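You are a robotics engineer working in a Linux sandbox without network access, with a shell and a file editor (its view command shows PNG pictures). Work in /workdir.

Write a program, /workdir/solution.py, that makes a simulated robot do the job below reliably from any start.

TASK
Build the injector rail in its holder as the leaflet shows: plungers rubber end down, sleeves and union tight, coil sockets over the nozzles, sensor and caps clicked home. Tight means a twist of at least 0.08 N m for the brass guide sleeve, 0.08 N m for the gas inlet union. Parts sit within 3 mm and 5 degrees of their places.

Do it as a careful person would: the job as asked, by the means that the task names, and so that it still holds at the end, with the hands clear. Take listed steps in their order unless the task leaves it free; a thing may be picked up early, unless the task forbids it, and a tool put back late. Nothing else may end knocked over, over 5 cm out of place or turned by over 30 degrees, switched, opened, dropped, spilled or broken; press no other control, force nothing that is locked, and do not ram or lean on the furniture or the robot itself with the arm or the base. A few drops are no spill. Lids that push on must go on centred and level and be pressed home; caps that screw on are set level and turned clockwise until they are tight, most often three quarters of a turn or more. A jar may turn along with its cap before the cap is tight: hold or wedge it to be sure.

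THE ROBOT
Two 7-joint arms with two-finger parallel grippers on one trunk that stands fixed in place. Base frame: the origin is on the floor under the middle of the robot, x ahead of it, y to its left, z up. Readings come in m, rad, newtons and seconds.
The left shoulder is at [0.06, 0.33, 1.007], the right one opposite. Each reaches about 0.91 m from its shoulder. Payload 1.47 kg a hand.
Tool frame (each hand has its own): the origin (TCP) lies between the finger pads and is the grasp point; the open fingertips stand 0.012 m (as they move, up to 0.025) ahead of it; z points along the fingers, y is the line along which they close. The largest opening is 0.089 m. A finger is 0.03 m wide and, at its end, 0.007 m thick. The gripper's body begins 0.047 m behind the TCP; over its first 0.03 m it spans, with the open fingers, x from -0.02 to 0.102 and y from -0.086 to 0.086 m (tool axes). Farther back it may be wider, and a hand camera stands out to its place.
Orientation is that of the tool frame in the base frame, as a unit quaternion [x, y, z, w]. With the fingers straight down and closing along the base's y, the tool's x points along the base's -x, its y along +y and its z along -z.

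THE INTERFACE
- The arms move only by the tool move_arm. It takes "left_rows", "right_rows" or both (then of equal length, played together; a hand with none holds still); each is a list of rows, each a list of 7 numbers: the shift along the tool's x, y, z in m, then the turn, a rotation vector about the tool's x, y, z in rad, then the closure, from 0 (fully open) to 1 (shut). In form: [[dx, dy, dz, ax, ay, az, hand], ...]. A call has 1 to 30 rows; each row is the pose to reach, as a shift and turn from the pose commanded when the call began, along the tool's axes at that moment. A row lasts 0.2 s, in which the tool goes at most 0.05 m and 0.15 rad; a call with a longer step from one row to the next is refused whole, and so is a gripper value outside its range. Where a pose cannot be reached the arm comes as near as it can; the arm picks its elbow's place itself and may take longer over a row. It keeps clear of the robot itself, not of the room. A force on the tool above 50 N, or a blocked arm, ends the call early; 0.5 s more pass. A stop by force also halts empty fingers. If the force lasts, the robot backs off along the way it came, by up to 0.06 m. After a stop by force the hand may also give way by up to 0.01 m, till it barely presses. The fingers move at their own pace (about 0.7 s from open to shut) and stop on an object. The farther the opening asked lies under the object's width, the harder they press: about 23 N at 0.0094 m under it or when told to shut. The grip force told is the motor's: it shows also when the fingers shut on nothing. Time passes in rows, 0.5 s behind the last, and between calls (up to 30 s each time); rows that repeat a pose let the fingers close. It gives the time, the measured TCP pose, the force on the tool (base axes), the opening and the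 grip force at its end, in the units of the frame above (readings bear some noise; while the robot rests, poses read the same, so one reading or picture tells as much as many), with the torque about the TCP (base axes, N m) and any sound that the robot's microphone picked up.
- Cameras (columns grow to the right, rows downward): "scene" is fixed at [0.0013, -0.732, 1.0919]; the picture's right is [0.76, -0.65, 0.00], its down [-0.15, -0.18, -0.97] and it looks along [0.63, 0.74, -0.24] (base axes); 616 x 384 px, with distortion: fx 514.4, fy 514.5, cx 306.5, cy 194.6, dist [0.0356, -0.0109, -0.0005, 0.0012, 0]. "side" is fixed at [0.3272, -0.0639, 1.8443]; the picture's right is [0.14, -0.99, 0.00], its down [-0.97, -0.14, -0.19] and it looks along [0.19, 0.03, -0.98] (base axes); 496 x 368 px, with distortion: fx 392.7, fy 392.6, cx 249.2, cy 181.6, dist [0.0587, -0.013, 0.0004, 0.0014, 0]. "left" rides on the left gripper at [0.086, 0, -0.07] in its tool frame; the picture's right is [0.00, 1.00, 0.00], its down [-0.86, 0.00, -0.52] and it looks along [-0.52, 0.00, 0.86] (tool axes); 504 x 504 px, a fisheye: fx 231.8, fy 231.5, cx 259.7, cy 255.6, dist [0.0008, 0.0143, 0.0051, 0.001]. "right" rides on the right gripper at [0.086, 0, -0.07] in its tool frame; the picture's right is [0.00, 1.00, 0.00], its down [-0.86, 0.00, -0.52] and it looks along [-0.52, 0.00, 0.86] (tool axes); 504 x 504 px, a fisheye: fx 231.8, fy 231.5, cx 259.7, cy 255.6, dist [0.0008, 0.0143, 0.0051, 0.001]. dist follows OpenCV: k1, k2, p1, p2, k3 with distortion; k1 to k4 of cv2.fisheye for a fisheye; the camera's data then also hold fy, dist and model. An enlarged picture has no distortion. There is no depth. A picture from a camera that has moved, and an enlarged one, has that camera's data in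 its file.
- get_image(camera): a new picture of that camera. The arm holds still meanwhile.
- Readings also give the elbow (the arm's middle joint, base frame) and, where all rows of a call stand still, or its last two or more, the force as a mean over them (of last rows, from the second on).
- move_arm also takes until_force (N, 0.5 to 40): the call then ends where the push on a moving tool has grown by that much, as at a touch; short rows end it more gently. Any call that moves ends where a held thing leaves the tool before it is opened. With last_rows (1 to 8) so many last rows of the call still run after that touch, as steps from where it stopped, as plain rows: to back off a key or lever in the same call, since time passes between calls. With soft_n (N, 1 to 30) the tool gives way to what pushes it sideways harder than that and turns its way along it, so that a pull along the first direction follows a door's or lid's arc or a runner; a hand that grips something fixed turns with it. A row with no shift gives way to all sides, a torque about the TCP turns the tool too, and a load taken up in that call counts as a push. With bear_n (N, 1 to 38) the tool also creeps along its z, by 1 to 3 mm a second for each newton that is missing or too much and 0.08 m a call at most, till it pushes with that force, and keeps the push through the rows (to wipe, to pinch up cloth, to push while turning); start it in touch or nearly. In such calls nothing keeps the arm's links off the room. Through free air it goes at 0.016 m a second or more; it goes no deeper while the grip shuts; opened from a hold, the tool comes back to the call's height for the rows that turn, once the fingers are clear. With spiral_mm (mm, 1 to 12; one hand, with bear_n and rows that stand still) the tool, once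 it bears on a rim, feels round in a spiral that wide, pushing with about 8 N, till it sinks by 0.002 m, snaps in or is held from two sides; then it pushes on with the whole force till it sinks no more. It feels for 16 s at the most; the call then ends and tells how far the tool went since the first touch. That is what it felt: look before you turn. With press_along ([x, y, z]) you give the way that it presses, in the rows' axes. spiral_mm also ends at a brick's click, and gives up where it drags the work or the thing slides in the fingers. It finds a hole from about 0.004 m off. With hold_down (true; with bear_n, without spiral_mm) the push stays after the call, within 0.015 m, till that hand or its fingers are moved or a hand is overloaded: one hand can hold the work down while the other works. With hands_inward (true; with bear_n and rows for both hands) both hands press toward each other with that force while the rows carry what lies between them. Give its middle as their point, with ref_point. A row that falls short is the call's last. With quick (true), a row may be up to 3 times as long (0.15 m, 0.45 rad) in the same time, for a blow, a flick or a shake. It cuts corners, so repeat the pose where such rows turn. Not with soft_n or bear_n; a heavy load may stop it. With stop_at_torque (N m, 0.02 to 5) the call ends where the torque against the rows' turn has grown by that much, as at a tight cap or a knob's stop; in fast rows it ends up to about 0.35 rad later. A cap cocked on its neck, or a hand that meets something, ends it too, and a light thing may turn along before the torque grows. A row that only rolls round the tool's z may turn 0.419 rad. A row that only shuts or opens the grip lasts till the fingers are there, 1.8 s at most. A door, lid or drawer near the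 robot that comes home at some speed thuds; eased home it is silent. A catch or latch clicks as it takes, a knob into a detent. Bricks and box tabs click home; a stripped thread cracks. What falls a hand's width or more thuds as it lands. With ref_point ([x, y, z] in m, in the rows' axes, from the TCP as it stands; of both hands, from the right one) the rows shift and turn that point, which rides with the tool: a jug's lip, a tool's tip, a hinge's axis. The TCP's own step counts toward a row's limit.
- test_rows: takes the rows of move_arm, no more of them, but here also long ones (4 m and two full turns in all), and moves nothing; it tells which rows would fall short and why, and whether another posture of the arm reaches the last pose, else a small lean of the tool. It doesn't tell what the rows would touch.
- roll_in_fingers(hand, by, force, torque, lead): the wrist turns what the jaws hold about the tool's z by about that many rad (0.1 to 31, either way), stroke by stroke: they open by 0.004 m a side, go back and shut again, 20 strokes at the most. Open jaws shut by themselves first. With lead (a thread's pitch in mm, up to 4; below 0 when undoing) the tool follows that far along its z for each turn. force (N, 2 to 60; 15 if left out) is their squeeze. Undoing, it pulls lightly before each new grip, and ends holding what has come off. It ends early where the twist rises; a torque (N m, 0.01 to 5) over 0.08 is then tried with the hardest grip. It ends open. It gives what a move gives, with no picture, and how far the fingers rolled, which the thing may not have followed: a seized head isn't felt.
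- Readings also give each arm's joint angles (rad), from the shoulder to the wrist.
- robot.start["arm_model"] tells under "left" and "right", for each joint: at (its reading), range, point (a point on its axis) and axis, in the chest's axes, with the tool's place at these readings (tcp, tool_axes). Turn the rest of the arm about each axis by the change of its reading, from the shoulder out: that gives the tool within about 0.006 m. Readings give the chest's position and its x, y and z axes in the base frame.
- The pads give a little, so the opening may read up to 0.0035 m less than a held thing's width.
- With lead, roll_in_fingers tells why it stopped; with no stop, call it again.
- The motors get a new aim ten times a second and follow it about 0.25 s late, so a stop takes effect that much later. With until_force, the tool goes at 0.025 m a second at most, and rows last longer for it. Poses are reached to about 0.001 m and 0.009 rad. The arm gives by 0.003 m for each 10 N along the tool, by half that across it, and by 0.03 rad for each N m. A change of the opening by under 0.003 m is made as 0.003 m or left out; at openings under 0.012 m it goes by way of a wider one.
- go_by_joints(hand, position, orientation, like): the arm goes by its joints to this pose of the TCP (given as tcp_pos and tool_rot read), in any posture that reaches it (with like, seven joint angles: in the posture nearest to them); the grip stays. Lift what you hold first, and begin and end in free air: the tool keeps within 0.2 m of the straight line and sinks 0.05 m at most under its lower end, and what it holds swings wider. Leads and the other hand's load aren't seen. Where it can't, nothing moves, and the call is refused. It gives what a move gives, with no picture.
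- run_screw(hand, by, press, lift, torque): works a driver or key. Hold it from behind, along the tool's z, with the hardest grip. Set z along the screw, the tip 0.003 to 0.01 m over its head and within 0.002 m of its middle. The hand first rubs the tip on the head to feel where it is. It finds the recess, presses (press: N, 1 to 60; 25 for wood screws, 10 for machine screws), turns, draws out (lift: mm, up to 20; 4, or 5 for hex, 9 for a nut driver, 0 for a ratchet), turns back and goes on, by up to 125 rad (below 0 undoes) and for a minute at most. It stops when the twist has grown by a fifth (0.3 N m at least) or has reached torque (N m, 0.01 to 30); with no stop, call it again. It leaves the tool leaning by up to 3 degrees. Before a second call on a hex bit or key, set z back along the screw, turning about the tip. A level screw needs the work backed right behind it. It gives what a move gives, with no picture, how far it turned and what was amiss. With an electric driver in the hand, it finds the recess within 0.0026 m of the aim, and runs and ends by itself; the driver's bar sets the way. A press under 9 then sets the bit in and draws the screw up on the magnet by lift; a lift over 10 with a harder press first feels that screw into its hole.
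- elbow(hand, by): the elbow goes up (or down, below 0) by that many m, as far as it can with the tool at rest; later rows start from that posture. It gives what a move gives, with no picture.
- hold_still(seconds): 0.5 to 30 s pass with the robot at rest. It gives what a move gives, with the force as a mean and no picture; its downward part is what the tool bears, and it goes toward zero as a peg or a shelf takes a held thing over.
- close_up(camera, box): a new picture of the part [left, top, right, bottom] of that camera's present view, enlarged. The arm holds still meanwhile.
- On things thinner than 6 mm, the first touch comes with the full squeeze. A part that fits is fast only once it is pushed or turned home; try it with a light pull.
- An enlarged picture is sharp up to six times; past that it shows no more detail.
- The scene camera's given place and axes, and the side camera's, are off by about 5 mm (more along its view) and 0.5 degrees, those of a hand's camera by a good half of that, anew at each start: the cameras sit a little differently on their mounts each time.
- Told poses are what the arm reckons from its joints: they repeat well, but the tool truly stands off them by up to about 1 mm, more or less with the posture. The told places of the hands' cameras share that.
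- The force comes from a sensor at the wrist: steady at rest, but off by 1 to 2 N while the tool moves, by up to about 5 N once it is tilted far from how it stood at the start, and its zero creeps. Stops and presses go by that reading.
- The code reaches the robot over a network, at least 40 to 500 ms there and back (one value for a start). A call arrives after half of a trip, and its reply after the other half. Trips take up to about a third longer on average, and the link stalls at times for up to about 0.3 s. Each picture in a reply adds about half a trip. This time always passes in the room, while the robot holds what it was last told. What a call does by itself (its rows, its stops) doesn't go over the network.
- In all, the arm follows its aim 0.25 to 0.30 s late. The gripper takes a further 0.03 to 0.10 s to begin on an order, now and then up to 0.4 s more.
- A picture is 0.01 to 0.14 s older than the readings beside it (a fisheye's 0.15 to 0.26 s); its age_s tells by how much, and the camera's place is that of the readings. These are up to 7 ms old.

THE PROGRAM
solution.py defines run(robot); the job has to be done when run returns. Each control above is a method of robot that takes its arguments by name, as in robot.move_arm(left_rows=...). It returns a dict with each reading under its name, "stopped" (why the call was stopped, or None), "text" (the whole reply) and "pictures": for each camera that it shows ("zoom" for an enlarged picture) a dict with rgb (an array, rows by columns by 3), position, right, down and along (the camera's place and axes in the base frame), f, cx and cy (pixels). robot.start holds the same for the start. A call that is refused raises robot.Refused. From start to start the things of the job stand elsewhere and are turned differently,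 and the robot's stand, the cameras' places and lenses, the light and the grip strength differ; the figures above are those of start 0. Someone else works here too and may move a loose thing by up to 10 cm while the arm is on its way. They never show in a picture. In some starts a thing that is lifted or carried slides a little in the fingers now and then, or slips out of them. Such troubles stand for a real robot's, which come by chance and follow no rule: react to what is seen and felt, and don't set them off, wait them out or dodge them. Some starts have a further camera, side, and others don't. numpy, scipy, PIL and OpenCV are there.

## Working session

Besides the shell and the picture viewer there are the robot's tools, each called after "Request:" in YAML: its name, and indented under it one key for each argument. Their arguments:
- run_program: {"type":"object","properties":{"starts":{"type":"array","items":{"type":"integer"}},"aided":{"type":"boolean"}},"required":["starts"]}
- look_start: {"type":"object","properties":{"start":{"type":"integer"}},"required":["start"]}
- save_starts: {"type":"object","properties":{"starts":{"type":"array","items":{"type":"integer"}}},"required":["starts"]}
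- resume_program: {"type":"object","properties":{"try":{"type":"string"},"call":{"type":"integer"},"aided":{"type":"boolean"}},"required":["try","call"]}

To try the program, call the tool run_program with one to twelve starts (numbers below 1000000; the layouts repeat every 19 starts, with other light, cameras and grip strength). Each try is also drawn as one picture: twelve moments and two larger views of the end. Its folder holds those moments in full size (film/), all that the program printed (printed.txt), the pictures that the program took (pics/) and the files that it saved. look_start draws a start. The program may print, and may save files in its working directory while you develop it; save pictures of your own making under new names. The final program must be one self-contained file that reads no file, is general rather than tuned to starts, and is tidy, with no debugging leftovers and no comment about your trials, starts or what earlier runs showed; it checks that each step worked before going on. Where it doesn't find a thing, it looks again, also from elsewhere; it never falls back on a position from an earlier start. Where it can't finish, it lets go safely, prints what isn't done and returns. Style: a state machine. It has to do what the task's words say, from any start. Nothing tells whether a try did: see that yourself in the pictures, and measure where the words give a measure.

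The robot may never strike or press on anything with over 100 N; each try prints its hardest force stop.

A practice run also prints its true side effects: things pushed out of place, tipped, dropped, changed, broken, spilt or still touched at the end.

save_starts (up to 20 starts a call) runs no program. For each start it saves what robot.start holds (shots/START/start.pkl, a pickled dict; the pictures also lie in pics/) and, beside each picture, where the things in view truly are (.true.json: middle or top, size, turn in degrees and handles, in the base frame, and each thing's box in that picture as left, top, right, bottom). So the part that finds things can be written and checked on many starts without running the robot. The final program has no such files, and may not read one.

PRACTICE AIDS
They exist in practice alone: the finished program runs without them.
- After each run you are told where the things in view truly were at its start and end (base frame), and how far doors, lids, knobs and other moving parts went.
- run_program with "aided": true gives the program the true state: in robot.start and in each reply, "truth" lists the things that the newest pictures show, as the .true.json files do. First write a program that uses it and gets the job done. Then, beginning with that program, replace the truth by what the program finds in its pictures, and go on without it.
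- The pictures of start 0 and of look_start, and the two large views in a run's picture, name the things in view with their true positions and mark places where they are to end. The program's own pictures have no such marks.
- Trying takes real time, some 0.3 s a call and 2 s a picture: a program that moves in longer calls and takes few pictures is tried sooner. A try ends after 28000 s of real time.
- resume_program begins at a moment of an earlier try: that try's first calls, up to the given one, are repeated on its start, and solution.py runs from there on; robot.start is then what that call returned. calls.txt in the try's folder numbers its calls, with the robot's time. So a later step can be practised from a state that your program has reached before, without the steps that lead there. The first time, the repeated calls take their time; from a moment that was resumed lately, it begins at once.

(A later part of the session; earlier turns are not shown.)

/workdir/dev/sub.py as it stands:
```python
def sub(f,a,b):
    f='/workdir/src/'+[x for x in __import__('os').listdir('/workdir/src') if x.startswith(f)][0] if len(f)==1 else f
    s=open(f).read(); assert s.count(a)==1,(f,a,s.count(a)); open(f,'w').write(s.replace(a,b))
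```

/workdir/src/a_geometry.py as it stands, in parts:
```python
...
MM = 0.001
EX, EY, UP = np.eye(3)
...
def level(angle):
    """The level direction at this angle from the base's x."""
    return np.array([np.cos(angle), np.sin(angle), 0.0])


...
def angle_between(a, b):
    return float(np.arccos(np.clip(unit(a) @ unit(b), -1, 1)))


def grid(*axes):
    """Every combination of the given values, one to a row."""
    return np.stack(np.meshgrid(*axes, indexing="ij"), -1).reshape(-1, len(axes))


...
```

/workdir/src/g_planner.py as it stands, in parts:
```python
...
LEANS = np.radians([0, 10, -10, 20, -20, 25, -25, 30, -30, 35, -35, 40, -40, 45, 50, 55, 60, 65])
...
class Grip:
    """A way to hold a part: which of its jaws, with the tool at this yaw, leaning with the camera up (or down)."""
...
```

```bash
cd /workdir; cat src/g_planner.py src/h_hand.py
```

```text
# ---------------------------------------------------------------- planning how to move a part

LEANS = np.radians([0, 10, -10, 20, -20, 25, -25, 30, -30, 35, -35, 40, -40, 45, 50, 55, 60, 65])
PAD_HALF_WIDTH, BITE = 15 * MM, 6 * MM
HAND_MARGIN, STANDOFF, HOVER = 1.8 * MM, 35 * MM, 16 * MM
UPRIGHT = np.radians(10)


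@dataclass
class Grip:
    """A way to hold a part: which of its jaws, with the tool at this yaw, leaning with the camera up (or down)."""
    hand: Arm
    jaws: int
    yaw: float
    lean: float
    opening: float = 0.0
    cost: float = 0.0

    def width(self, thing):
        return thing.kind.jaws[self.jaws][1]

    def tool(self, thing):
        """Puts the pads' lowest corner under the middle of the jaws, and turns the yaw to suit the thing."""
        closing, width, middle = thing.kind.jaws[self.jaws]
        yaw = min(grip_yaws(thing, closing, self.yaw), key=lambda yaw: -np.cos(yaw - self.yaw), default=self.yaw)
        contact = thing.pose.to_world(middle)
        drop = np.clip(contact[2] - max(thing.bottom, 0) - 2.4 * MM, 2 * MM, BITE)
        slope, side = np.tan(abs(self.lean)) + 1e-6, 1 if self.lean >= 0 else -1
        aside = (min(drop / slope, 2 * PAD_HALF_WIDTH) - drop * slope) / 2
        axes = tool_axes(yaw) @ turn(EY * self.lean)
        corner = (-side * PAD_HALF_WIDTH, 0, finger_tip(width) - MM)
        return Pose(contact - UP * drop + side * level(yaw) * aside - axes @ corner, axes)


@dataclass
class Transfer:
    """Takes a thing with a grip and brings it to a goal: its seat, or a spot on the bench on the way there."""
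    thing: Thing
    grip: Grip
    goal: Pose
    tool_at_goal: Pose
    seat: Seat = None


def grip_yaws(thing, closing, first=0.0):
    """The yaws of the tool at which the fingers close level along a direction of the thing."""
    if closing is None and abs(thing.pose.axis[2]) > 0.8:
        return first + np.arange(24) * np.pi / 12
    if closing is None:
        return heading(thing.pose.axis) + np.array([0, np.pi])
    direction = thing.pose.R @ closing
    return heading(direction) + np.array([-0.5, 0.5]) * np.pi if abs(direction[2]) < 0.25 else np.array([])


def quarter_turns_left(thing):
    return int(np.ceil((thing.tilt - UPRIGHT) / np.radians(115)))


def strain_under(hand, tools, lift):
    """The strain of a hand at these tool poses and a little over them."""
    places, axes = np.array([tool.p for tool in tools]), np.array([tool.R for tool in tools])
    return (hand.strain(places, axes) + hand.strain(places + UP * lift, axes)) / 2


class Planner:
    """Finds the first transfer of the shortest chain of them that gets a part to its seat."""

    def __init__(self, scene, hands):
        self.scene, self.hands = scene, hands
        self.banned = []
        self.moving = self.spots = self.room = None

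    def next_transfer(self, seats):
        """A transfer toward filling one of these seats, which are all for the same kind; None if there is none."""
        loose = self.scene.loose()
        parts = sorted((thing for thing in loose if thing.kind is seats[0].kind),
                       key=lambda part: min(np.linalg.norm(part.middle - hand.pose.p) for hand in self.hands))
        for seat in seats:
            for thing in self.scene.blockers(seat.kind.shape, seat.pose, 3 * MM):
                if thing in loose and thing.kind is not RAIL and not (thing in parts and len(seats) == 1):
                    if transfer := self.chain(thing, [seat], 0) if seat.holds(thing) else self.put_aside(thing, seat):
                        return transfer
        for relays in range(4):
            for part in parts:
                if transfer := self.chain(part, seats, relays):
                    return transfer
        for part in parts:
            for thing in self.scene.blockers(part.shape, part.pose, 50 * MM, [part]):
                if thing in loose and (transfer := self.put_aside(thing, seats[0])):
                    return transfer
        return None

    def begin(self, thing):
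        self.moving = thing
        self.spots, self.room = self.scene.free_spots([thing])

    def chain(self, part, seats, relays):
        self.begin(part)
        return self.first_link(part, seats, relays)

    def put_aside(self, thing, seat):
        self.begin(thing)
        return next(self.relays(thing, seat, raising=False), None)

    def first_link(self, thing, seats, relays):
        """The first transfer of a chain that has so many relays, or None."""
        if relays == 0:
            return self.to_seat(thing, seats)
        turns = quarter_turns_left(thing)
        nearest = min(seats, key=lambda seat: np.linalg.norm(seat.pose.p - thing.middle))
        for raising in [True] * (0 < turns <= relays) + [False] * (turns < relays):
            for transfer in self.relays(thing, nearest, raising):
                if self.first_link(Thing(thing.kind, transfer.goal), seats, relays - 1):
                    return transfer
        return None

    def is_banned(self, hand, tool):
        return any(hand is other and np.linalg.norm(tool.p - pose.p) < 0.02
                   and np.linalg.norm(turn_vector(tool.R.T @ pose.R)) < 0.3 for other, pose in self.banned)

    def opening_for(self, grip, thing, tool):
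        """How wide the fingers can be round a thing, coming from above; None if there is no room."""
        width = grip.width(thing)
        local = (tool.inverse() @ thing.pose).to_world(thing.shape.cloud)
        if self.is_banned(grip.hand, tool) or hand_shape(width + 3 * MM).distance(local).min() < 0.7 * MM:
            return None
        for play in (14 * MM, 8 * MM, 4.5 * MM):
            if all(self.scene.hand_fits(grip.hand, tool.shifted(UP * lift), opening, HAND_MARGIN, [self.moving])
                   for lift, opening in ((0, width + play), (0, width), (15 * MM, width + play))):
                return width + play
        return None

    def grips(self, thing, penalty):
        """The grips that the hands reach and have room for, the easiest first; penalty adds to their cost."""
        options = []
        for hand in self.hands:
            grips = [Grip(hand, jaws, yaw, lean) for jaws, (closing, _, _) in enumerate(thing.kind.jaws)
                     for yaw in grip_yaws(thing, closing) for lean in LEANS]
            grips = [grip for grip in grips if penalty(grip) < np.inf]
            if grips and np.linalg.norm(thing.middle - hand.shoulder) < 0.93:
                tools, here = [grip.tool(thing) for grip in grips], hand.pose
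                for grip, tool, strain in zip(grips, tools, strain_under(hand, tools, STANDOFF)):
                    awkward = (thing.kind.jaws[grip.jaws][0] is UP) + 0.1 * grip.jaws + 0.6 * abs(grip.lean)
                    detour = np.linalg.norm(tool.p - here.p) + 0.05 * np.linalg.norm(turn_vector(tool.R.T @ here.R))
                    grip.cost = strain + awkward + detour + penalty(grip)
                    options.append((grip, tool))
        tight = []
        for grip, tool in sorted((pair for pair in options if pair[0].cost < np.inf), key=lambda pair: pair[0].cost):
            grip.opening = self.opening_for(grip, thing, tool)
            if grip.opening and grip.opening < grip.width(thing) + 7 * MM:
                tight.append((grip, tool))
            elif grip.opening:
                yield grip, tool
        yield from tight

    def seatings(self, hand, thing, seats, hold):
        """The ways in which a hand reaches the seats with a thing held so, as (cost, seat, tool); the easiest first."""
        spins = np.arange(24) * np.pi / 12 if thing.kind.turned else [0]
        ways = [(seat, seat.pose @ Pose(R=turn(UP * spin)) @ hold.inverse()) for seat in seats for spin in spins]
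        strains = strain_under(hand, [tool for _, tool in ways], seats[0].depth + HOVER)
        start = thing.pose @ hold.inverse()
        return sorted(((strain + 2 * np.linalg.norm(tool.p - hand.shoulder) + 0.1 * np.linalg.norm(turn_vector(tool.R.T @ start.R)),
                        seat, tool) for (seat, tool), strain in zip(ways, strains) if strain < np.inf), key=lambda way: way[0])

    def to_seat(self, thing, seats):
        """A transfer straight to a seat, with the fingers pointing down."""
        if thing.tilt > UPRIGHT:
            return None
        easiest = {}
        for hand in self.hands:
            yaws = grip_yaws(thing, thing.kind.jaws[0][0])[:1 if thing.kind.turned else 2]
            holds = [Grip(hand, 0, yaw, 0.0).tool(thing).inverse() @ thing.pose for yaw in yaws]
            easiest[hand] = min((way[0] for hold in holds for way in self.seatings(hand, thing, seats, hold)), default=np.inf)
        for grip, tool in self.grips(thing, lambda grip: np.inf if grip.lean or grip.jaws else easiest[grip.hand]):
            hold = tool.inverse() @ thing.pose
            for _, seat, there in self.seatings(grip.hand, thing, seats, hold) if easiest[grip.hand] < np.inf else ():
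                if (not self.is_banned(grip.hand, there)
                        and self.scene.hand_fits(grip.hand, there, grip.width(thing) + 7 * MM, MM, [self.moving])):
                    return Transfer(thing, grip, there @ hold, there, seat)
            if thing.kind.turned:
                easiest[grip.hand] = np.inf
        return None

    def raised(self, thing, tool):
        """The turns about the closing direction that bring a held thing a quarter turn nearer to upright."""
        if abs(tool.R[:, 1] @ thing.pose.axis) > 0.2:
            return []
        if quarter_turns_left(thing) > 1:
            return [turn(tool.R[:, 1] * side * np.pi / 2) for side in (1, -1)]
        return [shortest_turn(thing.pose.axis, UP)]

    def put_downs(self, thing, grip, tool, swing, near):
        """For each yaw, a transfer to the best free spot, with the thing swung; the easiest first."""
        thing_there = Thing(thing.kind, thing.pose.turned(swing, thing.middle))
        shift = -thing_there.middle * (1, 1, 0) - UP * thing_there.bottom
        pose, tool = thing_there.pose.shifted(shift), tool.turned(swing, thing.middle).shifted(shift)
        lowest = tool.to_world(hand_shape(grip.width(thing)).corners)[:, 2].min()
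        fall = max(0.0, 1.2 * MM - lowest)
        if fall > {CAP: 10 * MM, COIL: 4 * MM}.get(thing.kind, 0.3 * MM) or -tool.axis[2] < np.cos(LEANS[-1] + 0.03):
            return
        roomy = self.room > min(thing.shape.radius + 25 * MM, 0.06)
        spots = self.spots[roomy] + UP * fall
        detour = (2 * np.linalg.norm(spots - near, axis=1) + 0.7 * np.linalg.norm(spots - thing.middle, axis=1)
                  - 8 * np.minimum(self.room[roomy] - thing.shape.radius, 0.06))
        options = []
        for yaw in np.arange(-6, 6) * np.pi / 6:
            spin = turn(UP * yaw)
            costs = detour + 0.08 * abs(yaw) + grip.hand.strain(spots + spin @ tool.p, spin @ tool.R)
            order = np.argsort(costs)[:np.isfinite(costs).sum()]
            if len(order):
                options.append((costs[order[0]], [Pose(spots[i], spin) for i in order[:40:4]]))
        for _, places in sorted(options, key=lambda option: option[0]):
            for place in places:
                there = place @ tool
                if (not self.is_banned(grip.hand, there) and self.scene.has_room(thing.shape, place @ pose, self.moving)
                        and self.scene.hand_fits(grip.hand, there, grip.width(thing) + 14 * MM, 8 * MM, [self.moving])):
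                    yield Transfer(thing, grip, place @ pose, there)
                    break

    def relays(self, thing, seat, raising):
        """Transfers to spots on the bench before a seat, which raise the thing or keep its tilt."""
        def penalty(grip):
            if not raising:
                return 0.0
            return np.inf if abs(grip.lean) < np.radians(22) else 1.2 * abs(abs(grip.lean) - np.pi / 4) - 0.6 * abs(grip.lean)

        near = np.array([min(seat.pose.p[0] - 0.13, 0.47), 0.7 * seat.pose.p[1], 0])
        served = set()
        for grip, tool in self.grips(thing, penalty):
            for swing in () if grip.hand in served else self.raised(thing, tool) if raising else [np.eye(3)]:
                for transfer in islice(self.put_downs(thing, grip, tool, swing, near), 3 if thing.kind.turned else 12):
                    served.add(grip.hand)
                    yield transfer
            if len(served) == len(self.hands):
                return


# ---------------------------------------------------------------- what a hand can do

CLEARANCES, TRAVEL_MARGIN = (0.065, 0.09, 0.115, 0.16), 12 * MM
SEEN, WELL_SEEN = 0.45, 0.72
IN_THE_FINGERS = np.array([1 * MM, 0.4 * MM, 1.5 * MM, 0.008, 0.04, 0.01])
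BOLTED = np.array([2 * MM, 2 * MM, 1 * MM, 0.001, 0.001, 0.004])
PARK = (0.3, 0.52, 0.32, 1.3, 0, 0)
# Where the left hand goes to see its half of the bench: x, y, z, yaw and the lean about x and y. The right mirrors it.
SURVEY = (
    (0.40, 0.12, 0.28, 0.5, 0, 0), (0.55, 0.06, 0.28, 0.1, 0, 0), (0.62, 0.12, 0.28, 0.3, 0, -0.15),
    (0.68, 0.32, 0.28, 0.4, 0, -0.15), (0.64, 0.44, 0.28, 0.9, 0, 0), (0.45, 0.42, 0.28, 0.8, 0, 0),
    (0.46, 0.42, 0.24, 1.9, 0.35, 0), (0.42, 0.40, 0.28, 3.0, 0, 0), (0.55, 0.42, 0.28, 4.4, 0, 0),
    (0.50, 0.22, 0.24, 4.6, -0.35, 0), (0.42, 0.14, 0.28, 3.4, 0, 0), (0.45, 0.25, 0.24, 2.0, 0, 0.3),
    (0.52, 0.28, 0.28, 0.8, 0, 0))


class Lost(Setback):
    """A part is not where it was."""

    def __init__(self, thing, how):
        super().__init__(f"a {thing.kind.name} {how}")
        self.thing = thing


class Hand(Arm):
    """An arm at work in the scene, with its camera and the load that it holds."""

    def __init__(self, robot, hand, readings, scene):
        super().__init__(robot, hand, readings)
        self.scene, self.eye = scene, Eye(self, robot.start["pictures"][hand])
        self.load = self.hold = self.load_width = None
        self.sounds = ""

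    def call(self, control, **arguments):
        reply = super().call(control, **arguments)
        self.sounds += reply.get("heard") or ""
        if self.load:
            self.load.pose = self.pose @ self.hold
            if self.width < 0.6 * self.load_width:
                dropped, self.load = self.load, None
                raise Lost(dropped, "slipped out of the fingers")
        return reply

    # ------------------------------------------------------------ moving through free air

    def is_at(self, goal):
        miss = self.pose.inverse() @ goal
        return np.linalg.norm(miss.p) < 3 * MM and np.linalg.norm(turn_vector(miss.R)) < 0.03

    def go(self, *goals, step=0.045):
        reply = self.follow(self.route(goals), step)
        if not reply["stopped"] and not self.is_at(goals[-1]) and np.linalg.norm(self.pose.p - goals[-1].p) < 0.02:
            reply = self.follow(self.route(goals[-1:]), step)
        if reply["stopped"] or not self.is_at(goals[-1]):
            raise Setback(f"the {self.hand} hand did not get to its goal: {reply['stopped'] or 'out of reach'}")

    def lowest(self, tool):
        """The height of the lowest point of the hand and its load at a tool pose."""
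        corners = hand_shape(self.width).corners
        if self.load:
            corners = np.vstack([corners, self.hold.to_world(self.load.shape.corners)])
        return tool.to_world(corners)[:, 2].min()

    def raised(self, tool, clearance):
        """The pose over a tool pose that is so far clear of the bench, drawn in as far as the arm needs it."""
        tool = tool.shifted(UP * max(0.0, clearance - self.lowest(tool)))
        while self.posture(tool.p, tool.R)[0] < 0.005:
            tool = tool.shifted(unit((self.shoulder - tool.p) * (1, 1, 0)) * 3 * MM)
        return tool

    def clears(self, tool, margin=TRAVEL_MARGIN):
        return (self.scene.hand_fits(self, tool, self.width, margin, [self.load])
                and (not self.load or self.scene.fits(self.load.shape, tool @ self.hold, margin, [self.load])))

    def travel(self, goal):
        """Goes up, across and down to a goal, by way of the bench's near side where the leaflet is in the way."""
        here = self.pose
        if np.linalg.norm((goal.p - here.p)[:2]) < 8 * MM and np.linalg.norm(turn_vector(here.R.T @ goal.R)) < 0.2:
            return self.go(goal)
        for drawn_in, clearance in grid((0, 0.06, 0.15, 0.25), CLEARANCES):
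            up, over = (self.raised(pose, clearance) for pose in (here, goal))
            via = [end.shifted(-EX * np.clip(end.p[0] - 0.4, 0, drawn_in)) for end in (up, over) if drawn_in]
            poses = [up, *between(up, self.route([up, *via, over])[1:], 0.025)]
            if all(self.lowest(pose) > 0.8 * CLEARANCES[0] and self.clears(pose) for pose in poses):
                return self.go(up, *via, over, goal)
        raise Setback(f"the {self.hand} hand finds no free way")

    def station(self, x, y, z, yaw, lean_x, lean_y):
        return Pose((x, y * self.side, z), tool_axes(yaw * self.side, (lean_x * self.side, lean_y, 0)))

    def park(self):
        """Goes to the side of the bench, where there is room to untwist the arm."""
        station = self.station(*PARK)
        if not self.is_at(station):
            try:
                self.travel(station)
            except Setback:
                inward = unit((self.pose.p - self.shoulder) * (1, 1, 0))
                near = Pose(self.shoulder * (1, 1, 0) + 0.36 * inward + UP * station.p[2], self.pose.R)
                self.feel(self.raised(self.pose, CLEARANCES[-1]), near, force=8, step=5 * MM)
                if self.lowest(self.pose) < CLEARANCES[-1]:
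                    raise
        if self.twist > 0.3 or not self.is_at(station):
            self.go_by_joints(station)

    def rise(self, height):
        """Goes straight up, as far as the arm reaches."""
        self.follow([self.pose.shifted(UP * max(height, 0))], 0.015)

    # ------------------------------------------------------------ touching

    def feel(self, *goals, force, step=4 * MM):
        """Moves gently through the goals and tells whether a touch has ended the move."""
        return bool(self.follow(goals, step, until_force=force)["stopped"])

    def spiral(self, force):
        """Feels round for the hole on whose rim the load bears, and pushes the load in."""
        self.call("move_arm", **self.rows([self.pose] * 3), bear_n=force, spiral_mm=3.5)

    def grasp(self, thing, grip):
        self.set_opening(0.0)
        if abs(self.width - grip.width(thing)) > 2.5 * MM:
            self.set_opening(grip.opening)
            raise Lost(thing, "is not between the fingers")
        hold = self.pose.inverse() @ thing.pose
        self.hold = hold.shifted(-EY * hold.to_world(thing.kind.jaws[grip.jaws][2])[1])
        self.load, self.load_width = thing, self.width

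    def release(self, play):
        self.load = None
        self.set_opening(self.load_width + play)

    # ------------------------------------------------------------ looking

    def survey(self, shift):
        views = []
        for station in SURVEY:
            self.go(self.station(*station).shifted(shift))
            views.append(self.eye.wide_view())
        return views

    def views_round(self, spot, radius):
        """Pictures of the bench round a spot, from three sides or as near to them as the hand gets."""
        inward, views = unit((self.shoulder - spot) * (1, 1, 0)), []
        for swing in (-1.3, 0, 1.3):
            tools = [Pose(spot * (1, 1, 0) + UP * 0.2 + inward * back, tool_axes(heading(inward) + swing))
                     for back in (*np.arange(0, 0.4, 0.02), -0.05, -0.1, -0.15)]
            for tool in islice((tool for tool in tools if self.strain(tool.p, tool.R) < 1 and self.clears(tool)), 1):
                self.travel(tool)
                views.append(self.eye.close_view(spot, radius))
        return views

    def look_at(self, thing, border=10 * MM):
        return self.eye.close_view(thing.middle, thing.shape.radius + border)

    def measure(self, thing, views, spread=ON_A_FLOOR, starts=None, axes=np.eye(3), reach=5 * MM):
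        """Updates a thing's pose from the best of the starts, if the views show it; tells whether they do."""
        covers, best, best_share = [other for other in self.scene.things if other is not thing], None, 0.0
        for start in starts or [thing.pose]:
            fitted, share = fit_edges(Thing(thing.kind, start), views, spread, axes, reach, covers)
            if share > best_share + 0.02:
                best, best_share = fitted, share
            if best_share > WELL_SEEN:
                break
        if best_share > SEEN:
            thing.pose = best.pose
        return best_share > SEEN

    def measure_load(self, views):
        """Finds how the load sits in the fingers now; it may have slid or swung between the pads."""
        tool, load = self.pose, self.load
        pads = tool.to_world(UP * (finger_tip(self.width) - 8 * MM))
        starts = [load.pose.turned(turn(tool.R[:, 1] * swing), pads).shifted(tool.axis * slide * MM)
                  for swing in (0, 0.2, -0.2) for slide in (0, 6, -6, 12)]
        if not self.measure(load, views, IN_THE_FINGERS, starts, tool.R, 4 * MM):
            raise Setback(f"the {load.kind.name} cannot be made out in the fingers")
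        self.hold = tool.inverse() @ load.pose

    def measure_work(self, views):
        """Updates where the holder and all that is built in it stand, as this hand sees them."""
        work = [*self.scene.built(), *self.scene.all(HOLDER)]
        riders = [part for part in work[1:-1] if views_of(part.pose.to_world(part.shape.corners), views, 1)]
        covers = [thing for thing in self.scene.things if thing not in (work[0], *riders)]
        fitted, share = fit_edges(work[0], views, BOLTED, reach=5 * MM, covers=covers, riders=riders)
        motion = fitted.pose @ work[0].pose.inverse()
        for thing in work if share > SEEN else ():
            thing.pose = motion @ thing.pose
        return share > SEEN
```

```bash
cd /workdir; cat src/i_job.py src/z_run.py; cat dev/b.sh dev/build.sh dev/harness.py dev/trace.py dev/lib.py dev/t6.py dev/sub.py
```

```text
# ---------------------------------------------------------------- the job

TIGHTENING_TWIST, THREAD_PITCH = 0.13, 1.5
MOST_SETBACKS = 30


class State(Enum):
    SURVEY = auto()
    PLAN = auto()
    SEARCH = auto()
    APPROACH = auto()
    GRASP = auto()
    PUT_DOWN = auto()
    ALIGN = auto()
    INSERT = auto()
    FASTEN = auto()
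    VERIFY = auto()
    RECOVER = auto()
    INSPECT = auto()
    FINISH = auto()
    DONE = auto()


class Job:
    """The state machine. Each state is a method of the same name, which gives the next state."""

    def __init__(self, robot):
        self.robot, self.scene, readings = robot, Scene(), dict(robot.start)
        self.hands = [Hand(robot, hand, readings, self.scene) for hand in HANDS]
        self.planner = Planner(self.scene, self.hands)
        self.state, self.hand = State.SURVEY, self.hands[0]
        self.transfer = self.last_seen = None
        self.fastened, self.setbacks, self.inspections = False, 0, 0

    def advance(self):
        try:
            self.state = getattr(self, self.state.name.lower())()
        except (Setback, self.robot.Refused) as trouble:
            print(f"{self.state.name.lower()}: {trouble}")
            self.setbacks += 1
            if isinstance(trouble, Lost):
                self.scene.things.remove(trouble.thing)
                self.last_seen = trouble.thing.middle
            elif self.state in (State.APPROACH, State.GRASP):
                self.planner.banned.append((self.hand, self.transfer.grip.tool(self.transfer.thing)))
            elif self.state in (State.PUT_DOWN, State.ALIGN):
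                self.planner.banned.append((self.hand, self.transfer.tool_at_goal))
            self.state = State.RECOVER if self.setbacks < MOST_SETBACKS else State.FINISH

    def use(self, hand):
        """Clears the bench for one hand, and has that hand start out in an easy posture."""
        if hand is not self.hand or hand.twist > 0.8:
            self.hand.park()
            self.hand = hand

    # ------------------------------------------------------------ finding out what to do

    def survey(self):
        """Calibrates the cameras and finds all things on the bench."""
        scene, views = self.scene, []
        scene.things.clear()
        for hand in self.hands:
            hand.park()
        for self.hand in self.hands:
            own = self.hand.survey(-0.015 * min(self.setbacks, 4) * EX)
            self.hand.park()
            self.hand.eye.calibrate(own)
            views += own
        scene.outline_bench(views)
        scene.find_leaflet(views)
        scene.explain(views)
        scene.search(views, (HOLDER, BLOCK, RAIL))
        scene.outline_clutter(views)
        scene.search(views, SMALL_PARTS)
        if not scene.all(HOLDER) or not scene.all(LEAFLET):
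            scene.bench = None
            raise Setback("the holder or the leaflet is not to be seen")
        self.last_seen = scene.all(HOLDER)[0].middle
        return State.SEARCH

    def search(self):
        """Looks for missing parts, first where one was last seen and then ever farther from there."""
        spots = grid((0.42, 0.6, 0.78), np.arange(-0.45, 0.46, 0.18), [0.0])
        for spot in [self.last_seen * (1, 1, 0), *sorted(spots, key=lambda spot: np.linalg.norm(spot - self.last_seen))]:
            if not self.scene.missing():
                break
            self.use(min(self.hands, key=lambda hand: np.linalg.norm(spot - hand.shoulder) - 0.1 * (hand is self.hand)))
            self.hand.closure = 0.0
            views = self.hand.views_round(spot, max(kind.shape.radius for kind in self.scene.missing()) + 0.12)
            self.scene.explain(views)
            self.scene.search_seats(views)
            self.scene.search(views, self.scene.missing())
        return State.PLAN

    def plan(self):
        """Chooses the next transfer for the first step of the leaflet that is not done."""
        seats = [seat for seat in self.scene.seats if not seat.part]
        if not seats:
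            return State.INSPECT
        self.transfer = self.planner.next_transfer([seat for seat in seats if seat.kind is seats[0].kind])
        if self.transfer:
            return State.APPROACH
        if self.planner.banned:
            self.planner.banned.clear()
            return State.PLAN
        print(f"There is no way to bring a {seats[0].kind.name} to its seat.")
        return State.FINISH

    # ------------------------------------------------------------ taking a part and putting it down

    def approach(self):
        """Goes over the part and measures it and its neighbours afresh."""
        part, grip = self.transfer.thing, self.transfer.grip
        self.use(hand := grip.hand)
        planned = grip.tool(part)
        hand.closure = closure_for(grip.opening)
        hand.travel(planned.shifted(UP * STANDOFF))
        neighbours = list(self.scene.blockers(hand_shape(grip.opening), planned, 8 * MM, [part]))
        views = [hand.look_at(part, 35 * MM if neighbours else 10 * MM)]
        if not hand.measure(part, views):
            raise Lost(part, "is not where it was")
        if any(thing.kind is HOLDER or thing in self.scene.built() for thing in neighbours):
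            hand.measure_work(views)
        for thing in neighbours:
            if thing.kind is BLOCK or thing in self.scene.loose():
                hand.measure(thing, views)
        self.planner.begin(part)
        grip.opening = self.planner.opening_for(grip, part, grip.tool(part))
        return State.GRASP if grip.opening else State.PLAN

    def grasp(self):
        """Lowers the fingers round the part, shuts them and lifts it, unless it is in its seat already."""
        hand, part, grip, seat = self.hand, self.transfer.thing, self.transfer.grip, self.transfer.seat
        tool = grip.tool(part)
        hand.closure, hand.sounds = closure_for(grip.opening), ""
        hand.feel(tool.shifted(UP * 0.8 * STANDOFF), tool, force=6, step=5 * MM)
        if not hand.is_at(tool):
            raise Setback(f"something is in the way of the fingers at a {part.kind.name}")
        if not hand.measure(part, [hand.look_at(part)]):
            raise Lost(part, "has moved")
        hand.grasp(part, grip)
        if seat and seat.holds(part):
            return State.INSERT
        hand.rise(STANDOFF)
        return State.ALIGN if seat else State.PUT_DOWN

    def put_down(self):
        """Sets the load on its spot on the bench, lets go and makes sure that it stays as it was set."""
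        hand, part, goal = self.hand, self.hand.load, self.transfer.goal
        hand.travel(self.transfer.tool_at_goal.shifted(UP * 0.025))
        hand.measure_load([hand.look_at(part)])
        tool = hand.pose.turned(shortest_turn(part.pose.R @ goal.R[2], UP), part.middle)
        tool = tool.shifted(-UP * hand.lowest(tool))
        hand.feel(tool.shifted(UP * 8 * MM), tool.shifted(-UP * 3 * MM), force=4, step=3 * MM)
        if hand.lowest(hand.pose) > 2 * MM:
            hand.feel(tool.shifted(-UP * 3 * MM), force=6, step=3 * MM)
        if hand.lowest(hand.pose) > 3 * MM:
            raise Setback(f"something is in the way under a {part.kind.name}")
        hand.release(14 * MM)
        part.pose = part.pose.turned(shortest_turn(part.pose.R @ goal.R[2], UP), part.middle)
        part.pose = part.pose.shifted(-UP * part.bottom)
        hand.rise(STANDOFF)
        if not hand.measure(part, [hand.look_at(part)]):
            raise Lost(part, "did not stay as it was set down")
        return State.PLAN

    # ------------------------------------------------------------ fitting a part

    def tool_over_seat(self, height):
        return self.transfer.seat.pose_for(self.hand.load, height) @ self.hand.hold.inverse()

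    def views_of_seat(self):
        """Pictures of the part together with what it goes into."""
        hand, part, seat = self.hand, self.transfer.thing, self.transfer.seat
        mouth = seat.pose.p + UP * min(seat.depth, 16 * MM)
        views = [hand.eye.close_view((mouth + 2 * part.middle) / 3, part.shape.radius + 18 * MM)]
        if seat.kind is RAIL:
            views.append(hand.eye.close_view(part.middle + hand.pose.R[:, 0] * 0.1, 0.045))
        return views

    def measure_holder(self):
        """The rail would hide its holder, so the hand measures that from beside it."""
        hand, holder = self.hand, self.scene.all(HOLDER)[0]
        hand.travel(hand.raised(self.transfer.tool_at_goal.shifted(-0.08 * EX), CLEARANCES[0]))
        views = [hand.eye.close_view(holder.middle + hand.pose.R[:, 0] * along, 0.07) for along in (0.11, 0.02, -0.08)]
        if not hand.measure_work(views):
            raise Setback("the holder cannot be made out")

    def align(self):
        """Brings the load over its seat, correcting by the camera on the way down."""
        hand, seat = self.hand, self.transfer.seat
        if seat.kind is RAIL:
            self.measure_holder()
        hand.travel(self.transfer.tool_at_goal.shifted(UP * (seat.depth + HOVER)))
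        for look in range(4):
            views = self.views_of_seat()
            hand.measure_load(views)
            if seat.kind is not RAIL and not hand.measure_work(views):
                raise Setback(f"the seat of the {seat.name} cannot be made out")
            aside, _, angle = seat.misses(hand.load)
            if look and aside < 1.5 * MM and angle < np.radians(1.5):
                return State.INSERT
            tool = self.tool_over_seat(seat.depth + 5 * MM)
            hand.go(Pose((*tool.p[:2], max(tool.p[2], hand.pose.p[2])), tool.R), tool)
        raise Setback(f"the {seat.name} does not come to rest over its seat")

    def insert(self):
        """Lowers the load into its seat; where it catches on a rim, feels round for the way in."""
        hand, part, seat = self.hand, self.hand.load, self.transfer.seat
        start = self.tool_over_seat(min(seat.misses(part)[1], seat.depth + 2 * MM))
        touched = hand.feel(start, self.tool_over_seat(seat.slack - 4 * MM), force=5)
        tolerance = min(3 * MM, (seat.depth - seat.slack) / 4.5)
        for _ in range(5):
            hand.measure_load([hand.look_at(part)])
            left = seat.misses(part)[1] - seat.slack
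            if left < tolerance:
                return State.FASTEN
            if touched:
                hand.spiral(8)
                touched, tolerance = False, max(tolerance, 2 * MM)
            else:
                hand.rise(2 * MM)
                touched = hand.feel(hand.pose.shifted(-UP * (left + 6 * MM)), force=5)
        raise Setback(f"the {seat.name} does not go in")

    def fasten(self):
        """Screws or clicks the part home, and lets go of it."""
        hand, part, seat = self.hand, self.hand.load, self.transfer.seat
        self.fastened = {"screw": self.screw_tight, "click": self.click_home, None: lambda: True}[seat.fastening]()
        hand.release(7 * MM)
        part.pose = seat.pose_for(part)
        hand.rise(part.top + 12 * MM - hand.lowest(hand.pose))
        return State.VERIFY

    def screw_tight(self):
        self.hand.load = None
        for twist in (TIGHTENING_TWIST, TIGHTENING_TWIST, 0.1):
            reply = self.hand.call("roll_in_fingers", hand=self.hand.hand, by=25.0, torque=twist, lead=THREAD_PITCH)
            if reply["stopped"]:
                return "rose" in reply["stopped"]
        return False

    def click_home(self):
        """Presses ever harder until the click is heard: first with the part held, then on its top."""
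        hand, part = self.hand, self.hand.load

        def press(*forces):
            for force in forces:
                if "snap" not in hand.sounds:
                    hand.feel(hand.pose.shifted(-UP * 0.02), force=force, step=2 * MM)
            return "snap" in hand.sounds

        if press(15, 22):
            return True
        hand.release(7 * MM)
        part.pose = self.transfer.seat.pose_for(part, self.transfer.seat.slack)
        hand.rise(part.top + 8 * MM - hand.lowest(hand.pose))
        hand.set_opening(0.0)
        hand.go(Pose((*part.middle[:2], part.top + finger_tip(0.0) + 4 * MM), hand.pose.R))
        clicked = press(15, 24, 33)
        hand.rise(8 * MM)
        return clicked

    def is_home(self, seat, part, views):
        """Measures a part in its seat and tells whether it sits as it should."""
        spins = (0, 0.35, 0.7) if seat.fastening == "screw" else (0,)
        starts = [seat.pose_for(part, height) @ Pose(R=turn(UP * spin)) for height in (0, 5 * MM) for spin in spins]
        if not self.hand.measure(part, views, IN_A_SEAT, starts, reach=4 * MM):
            seat.part = None
            raise Lost(part, "is not in its seat")
        aside, height, angle = seat.misses(part)
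        return aside < 2 * MM and abs(height) < 2 * MM and angle < np.radians(2 if seat.kind is RAIL else 3.5)

    def verify(self):
        part, seat = self.transfer.thing, self.transfer.seat
        views = self.views_of_seat()
        if seat.kind is not RAIL:
            self.hand.measure_work(views)
        if not self.is_home(seat, part, views) or not self.fastened:
            raise Setback(f"the {seat.name} is not home")
        seat.take(part)
        return State.PLAN

    def inspect(self):
        """Looks over the finished rail; a part that does not sit as it should is fitted anew."""
        self.inspections += 1
        rail = self.scene.all(RAIL)[0]
        self.hand.closure = 0.0
        views = self.hand.views_round(rail.middle, rail.shape.radius)
        self.hand.measure_work(views)
        for seat in self.scene.seats:
            if seat.kind in (COIL, CAP, SENSOR, UNION) and not self.is_home(seat, seat.part, views):
                print(f"inspect: the {seat.name} has shifted")
                seat.part = None
        return State.PLAN if len(self.scene.built()) < len(self.scene.seats) and self.inspections < 3 else State.FINISH

    # ------------------------------------------------------------ when things go wrong, and at the end

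    def recover(self):
        """Backs off; a part that is still held goes back onto the bench for a fresh grip."""
        hand = self.hand
        hand.rise(3 * MM)
        hand.feel(hand.pose.shifted(UP * max(0.0, 0.1 - hand.lowest(hand.pose))), force=8, step=5 * MM)
        if self.scene.bench is None:
            return State.SURVEY
        if not hand.load:
            return State.SEARCH
        self.planner.begin(hand.load)
        swing = shortest_turn(hand.load.pose.R @ hand.load.nearest_rest.R[2], UP)
        self.transfer = next(self.planner.put_downs(hand.load, self.transfer.grip, hand.pose, swing, hand.load.middle), None)
        return State.PUT_DOWN if self.transfer else State.FINISH

    def finish(self):
        """Lets go safely, takes the hands clear and says what is not done."""
        hand = self.hand
        with suppress(Setback, self.robot.Refused):
            if hand.load:
                hand.feel(hand.pose.shifted(-UP * (hand.lowest(hand.pose) + 2 * MM)), force=4)
                hand.release(14 * MM)
                hand.rise(2 * STANDOFF)
        with suppress(Setback, self.robot.Refused):
            hand.park()
        undone = [seat.name for seat in self.scene.seats if not seat.part]
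        print("Not done: " + ", ".join(undone) if undone else "The injector rail is built.")
        return State.DONE


def run(robot):
    job = Job(robot)
    while job.state is not State.DONE:
        job.advance()
#!/bin/bash
# b.sh [resume pickle] [stop expr] [most setbacks]
cd /workdir; echo "RESUME='$1'; DEV_MOST=${3:-8}
def STOP(job): return ${2:-False}" > /tmp/opts.py; dev/build.sh /tmp/opts.py dev/trace.py
#!/bin/bash
# usage: build.sh [dev script]
cd /workdir
cat src/[a-y]_*.py > solution.py
if [ -n "$1" ]; then cat dev/pk.py dev/harness.py "$@" >> solution.py; fi
python -m py_compile solution.py && echo built $(wc -l < solution.py)
np.set_printoptions(precision=2,suppress=True,linewidth=170)
class Counting:
    def __init__(s,robot,n=0): s.robot=robot; s.n=n; s.start=robot.start; s.Refused=robot.Refused; s.log=open('calls.log','a')
    def __getattr__(s,name):
        a=getattr(s.robot,name)
        def f(**k):
            s.n+=1; r=a(**k)
            if name not in('close_up','get_image'): print(s.n,name,{q:(len(v) if q.endswith('rows') else v) for q,v in k.items()},'|',r['text'].replace('\n',' ; '),file=s.log,flush=True)
            return r
        return f
def said(r):
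    t=[l for l in r['text'].split('\n') if not l.startswith(('left_','right_','chest','time'))]
    return ' '.join(t)
LOG=open('trace.txt','a'); NSHOT=[0]; JOB=[None]; LAST=[]
def log(*a): print(*a,file=LOG,flush=True)
def show(p): return '%s %s'%(p.p/MM,np.degrees(turn_vector(p.R)))
_fit=fit_edges
def fit_edges(thing,views,*a,**k):
    r=_fit(thing,views,*a,**k); LAST.append(r); return r
def shot(views,things,name):
    for v in views[:3]:
        cv2.imwrite('%04d_%s_%s.jpg'%(JOB[0].robot.n,name,NSHOT[0]),cv2.cvtColor(draw(v,things),cv2.COLOR_RGB2BGR),[1,85]); NSHOT[0]+=1
_measure=Hand.measure
def measure(s,thing,views,*a,**k):
    LAST.clear(); old=Thing(thing.kind,thing.pose); r=_measure(s,thing,views,*a,**k); best=max(LAST,key=lambda x:x[1])
    log('    measure',thing.kind.name,'load' if thing is s.load else '','share %.2f'%best[1],'n',len(LAST),'first %.2f'%LAST[0][1],'d',(thing.middle-old.middle)@s.pose.R/MM,np.degrees(turn_vector(thing.pose.R@old.pose.R.T))@s.pose.R)
    shot(views,[best[0]],JOB[0].state.name.lower()+'_'+thing.kind.name); return r
Hand.measure=measure
_work=Hand.measure_work
def measure_work(s,views):
    LAST.clear(); H=s.scene.all(HOLDER)[0]; old=H.pose; r=_work(s,views); log('    work share %.2f'%LAST[0][1],show(old.inverse()@H.pose))
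    if not r: shot(views,s.scene.built() or [H],'workfail')
    return r
Hand.measure_work=measure_work
_call=Hand.call
def call(s,control,**a):
    try: return _call(s,control,**a)
    finally:
        r=s.readings; j=JOB[0]; t=said(r).split('] ',1)[-1] if 'joints allow' in said(r) else said(r)
        t=re.sub(r'stopped in row \d+ \(\w+ hand\): the force on the tool changed.*tool got','TOUCH',re.sub(r'\w+ joints allow.*?\]','',t))
        seat=j.transfer.seat if j.transfer else None
        if len(t.strip())>16 or 'TOUCH' in t or 'heard' in t or j.state in(State.INSERT,State.FASTEN):
            log('    ',j.robot.n,control,{k:v for k,v in a.items() if not k.endswith('rows') and k!='hand'},t[:260],'w%.1f'%(s.width/MM),s.reading('wrist_force'),show(seat.pose_for(s.load).inverse()@s.load.pose) if seat and s.load else '')
Hand.call=call
_search=Scene.search
def search(s,views,kinds):
    n=len(s.things); _search(s,views,kinds)
    if JOB[0].state is State.SEARCH: log('    found',[(t.kind.name,t.middle,round(np.degrees(t.tilt))) for t in s.things[n:]]); shot(views,s.things[n:],'search')
Scene.search=search
import re,builtins
def print(*a,**k):
    builtins.print(*a,**k)
    if 'file' not in k: builtins.print('!!',*a,file=LOG,flush=True)
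def run(robot):
    t0=time.time()
    if 'arm_model' in robot.start and robot.start['time']==0 or not RESUME: job=Job(Counting(robot))
    else:
        job=undump(RESUME,Counting(robot,int(RESUME.split('ck')[-1][:-4]))); job.hands[0].readings.update(robot.start)
    JOB[0]=job
    while job.state is not State.DONE:
        if job.state in(State.PLAN,State.SEARCH,State.ALIGN,State.INSERT,State.RECOVER): dump(job,'ck%d.pkl'%job.robot.n)
        tr=job.transfer
        log(job.state.name,'call',job.robot.n,'t %.0f real %.0f'%(job.hand.readings['time'],time.time()-t0),*([tr.thing.kind.name,tr.thing.middle,'tilt %.0f'%np.degrees(tr.thing.tilt),tr.grip.hand.hand,'jaws',tr.grip.jaws,'lean %.0f'%np.degrees(tr.grip.lean),'open %.1f'%(tr.grip.opening/MM),'->',tr.seat.name if tr.seat else tr.goal.p] if job.state is State.APPROACH else []))
        job.advance()
        if job.setbacks>DEV_MOST or STOP(job): print('dev stop'); break
    print('real %.0f s, cpu %.0f s'%(time.time()-t0,time.process_time()))
import sys,os,glob,pickle,time,json
os.environ['OMP_NUM_THREADS']='1'; os.environ['OPENBLAS_NUM_THREADS']='1'
for f in sorted(glob.glob('/workdir/src/[a-y]_*.py')): exec(compile(open(f).read(),f,'exec'))
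sys.path.insert(0,'/workdir/dev'); from mont import mont
np.set_printoptions(precision=2,suppress=True,linewidth=170)
class FakeArm:
    def __init__(s,st,h): s.hand=h; s.bench=0.74; s.width=0.0888; s.st=st
    def told_pose(s): return Pose(s.st[s.hand+'_tcp_pos'],Rotation.from_quat(s.st[s.hand+'_tool_rot']).as_matrix())
def load(n,recal=False):
    st=pickle.load(open(f'/workdir/shots/{n}/start.pkl','rb')); L=pickle.load(open(f'/workdir/data/s{n}/log.pkl','rb'))
    es={h:Eye(FakeArm(st,h),st['pictures'][h]) for h in HANDS}; V=[View(p,es[p['hand']]) for p in L]
    fn=f'/workdir/data/s{n}/cal2.pkl'
    if recal or not os.path.exists(fn):
        for h in HANDS: es[h].calibrate([v for v in V if v.eye is es[h]])
        pickle.dump({h:(e.correction.p,e.correction.R,e.arm.bench,e.bench_tint) for h,e in es.items()},open(fn,'wb'))
    for h,(p,R,b,t) in pickle.load(open(fn,'rb')).items(): es[h].correction=Pose(p,R); es[h].arm.bench=b; es[h].bench_tint=t
    for v in V: v.forget('pose','tool')
    return V
def truth(n):
    T={}
    for f in glob.glob(f'/workdir/shots/{n}/pics/*.true.json'):
        for t in json.load(open(f))['things']: T[(t['name'],*t['centre'])]=t
    return list(T.values())
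exec(open('/workdir/dev/pk.py').read())
exec(open('/workdir/dev/replay.py').read())
exec(open('/workdir/dev/lib.py').read())
class R: pass
def scene(n):
    T,b=pickle.load(open(f'/workdir/data/s{n}/scene.pkl','rb')); S=Scene(); K={k.name:k for k in KINDS}
    sol=lambda c:Solid(c[:len(c)//2]/MM,c[len(c)//2:]/MM)
    S.bench=Shape(bench=[sol(b)])
    for nm,p,Rm,c in T: S.things.append(Thing(K.get(nm) or Kind('clutter',0,Shape(spacing=5,steel=[sol(c)])),Pose(p,Rm)))
    st=pickle.load(open(f'/workdir/shots/{n}/start.pkl','rb')); r=R(); r.start=st
    return S,[Arm(r,h,st) for h in HANDS]
def setpose(a,p):
    a.readings[a.hand+'_tcp_pos']=p.p+UP*0.74; a.readings[a.hand+'_tool_rot']=Rotation.from_matrix(p.R).as_quat()
def go(n):
    S,arms=scene(n); P=Planner(S,arms); out=[]; t0=time.time()
    for step in STEPS:
        o=step.kind.name[:3]+':'
        for it in range(16):
            seats=[s for s in S.seats if s.kind is step.kind and not s.part]
            if not seats: break
            tr=P.next_transfer(seats)
            if not tr: o+=' FAIL'+str([p.middle for p in S.loose() if p.kind is step.kind]); break
            g=tr.grip; tr.thing.pose=tr.goal
            for a in arms: setpose(a,tr.tool_at_goal if a is g.hand else Pose((0.3,0.52*a.side,0.32),tool_axes(1.3*a.side)))
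            o+=' '+('['+tr.thing.kind.name[:3]+']' if tr.thing.kind is not step.kind else '')+g.hand.hand[0]+('' if tr.seat else '(%d,%d,%d)'%(g.jaws,round(np.degrees(g.lean)),round(np.degrees(angle_between(tr.tool_at_goal.axis,-UP)))))+('!' if g.opening<g.width(tr.thing)+.007 else '')
            if tr.seat: tr.seat.part=tr.thing; o+=';'
        out.append(o)
    print(n,'t%.0f'%(time.time()-t0),' '.join(out),flush=True)
if __name__=='__main__':
  for n in eval(sys.argv[1]): go(n)
def sub(f,a,b):
    f='/workdir/src/'+[x for x in __import__('os').listdir('/workdir/src') if x.startswith(f)][0] if len(f)==1 else f
    s=open(f).read(); assert s.count(a)==1,(f,a,s.count(a)); open(f,'w').write(s.replace(a,b))
```

```bash
cd /workdir; cp -r src /tmp/src_backup_0420; python - <<'E'
exec(open('dev/sub.py').read())
sub('g','''LEANS = np.radians([0, 10, -10, 20, -20, 25, -25, 30, -30, 35, -35, 40, -40, 45, 50, 55, 60, 65])
''','''LEANS = np.radians([0, 10, -10, 20, -20, 25, -25, 30, -30, 35, -35, 40, -40, 45, 50, 55, 60, 65])
STANCES = [*((lean, 0.0) for lean in LEANS), *grid(LEANS[:3], np.array([-6, 6, -11, 11]) * MM)]
''')
sub('g','''    """A way to hold a part: which of its jaws, with the tool at this yaw, leaning with the camera up (or down)."""
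    hand: Arm
    jaws: int
    yaw: float
    lean: float
''','''    """A way to hold a part: which of its jaws, with the tool at this yaw, leaning with the camera up (or down),
    and with the pads so far off the middle of the jaws."""
    hand: Arm
    jaws: int
    yaw: float
    lean: float = 0.0
    offset: float = 0.0
''')
sub('g','''side * level(yaw) * aside - axes @ corner''','''level(yaw) * (side * aside + self.offset) - axes @ corner''')
sub('g','''            grips = [Grip(hand, jaws, yaw, lean) for jaws, (closing, _, _) in enumerate(thing.kind.jaws)
                     for yaw in grip_yaws(thing, closing) for lean in LEANS]''','''            grips = [Grip(hand, jaws, yaw, *stance) for jaws, (closing, _, _) in enumerate(thing.kind.jaws)
                     for yaw in grip_yaws(thing, closing) for stance in STANCES]''')
sub('g','''                    awkward = (thing.kind.jaws[grip.jaws][0] is UP) + 0.1 * grip.jaws + 0.6 * abs(grip.lean)
''','''                    awkward = ((thing.kind.jaws[grip.jaws][0] is UP) + 0.1 * grip.jaws + 0.6 * abs(grip.lean)
                               + 0.15 * abs(grip.offset) / MM)
''')
sub('g','''Grip(hand, 0, yaw, 0.0)''','''Grip(hand, 0, yaw)''')
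sub('g','''np.inf if grip.lean or grip.jaws else''','''np.inf if grip.lean or grip.offset or grip.jaws else''')
sub('dev/t6.py',"""('' if tr.seat else '(%d,%d,%d)'%(g.jaws,round(np.degrees(g.lean)),round(np.degrees(angle_between(tr.tool_at_goal.axis,-UP)))))""","""('' if tr.seat else '(%d,%d,%d%s)'%(g.jaws,round(np.degrees(g.lean)),round(np.degrees(angle_between(tr.tool_at_goal.axis,-UP))),' o%d'%round(g.offset/MM) if g.offset else ''))""")
E
for n in 8 9 13; do python dev/t6.py "[$n]" & done; wait; nproc
```

```text
9 t8 rai: l; plu: l; l; l; l(0,50,40) l; sle: l(0,-35,61) l; r(0,-35,61) r; r(0,-35,60) r; r(0,-40,56) l; sen: FAIL[array([0.76, 0.42, 0.01])] uni: l(1,60,37) l; coi: r; l; r; l; cap: l; l; r; l;
8 t16 rai: r; plu: r; l; l; l(0,0,0) r; sle: r(0,-40,56) r; r(0,0,0) r(0,50,45) r; r(0,0,0) r(0,-35,61) r; r(0,-10,10) r(0,50,45) r; sen: l(2,65,25)! l; uni: r(1,55,42) r; coi: r; r; r; r(0,25,25) r; cap: r; r; r; r(0,-35,35) r;
13 t19 rai: r; plu: l; l; l; l; sle: r(0,50,46) r; l(0,-35,60) l; l(0,-35,60) l; r(0,0,0) r(0,-35,61) r; sen: l; uni: l(3,10,10 o-11) r(2,55,42) r; coi: r; l; l; l(1,35,35) l; cap: r; r; l; l(0,10,10) l(0,65,25) l;
2
```

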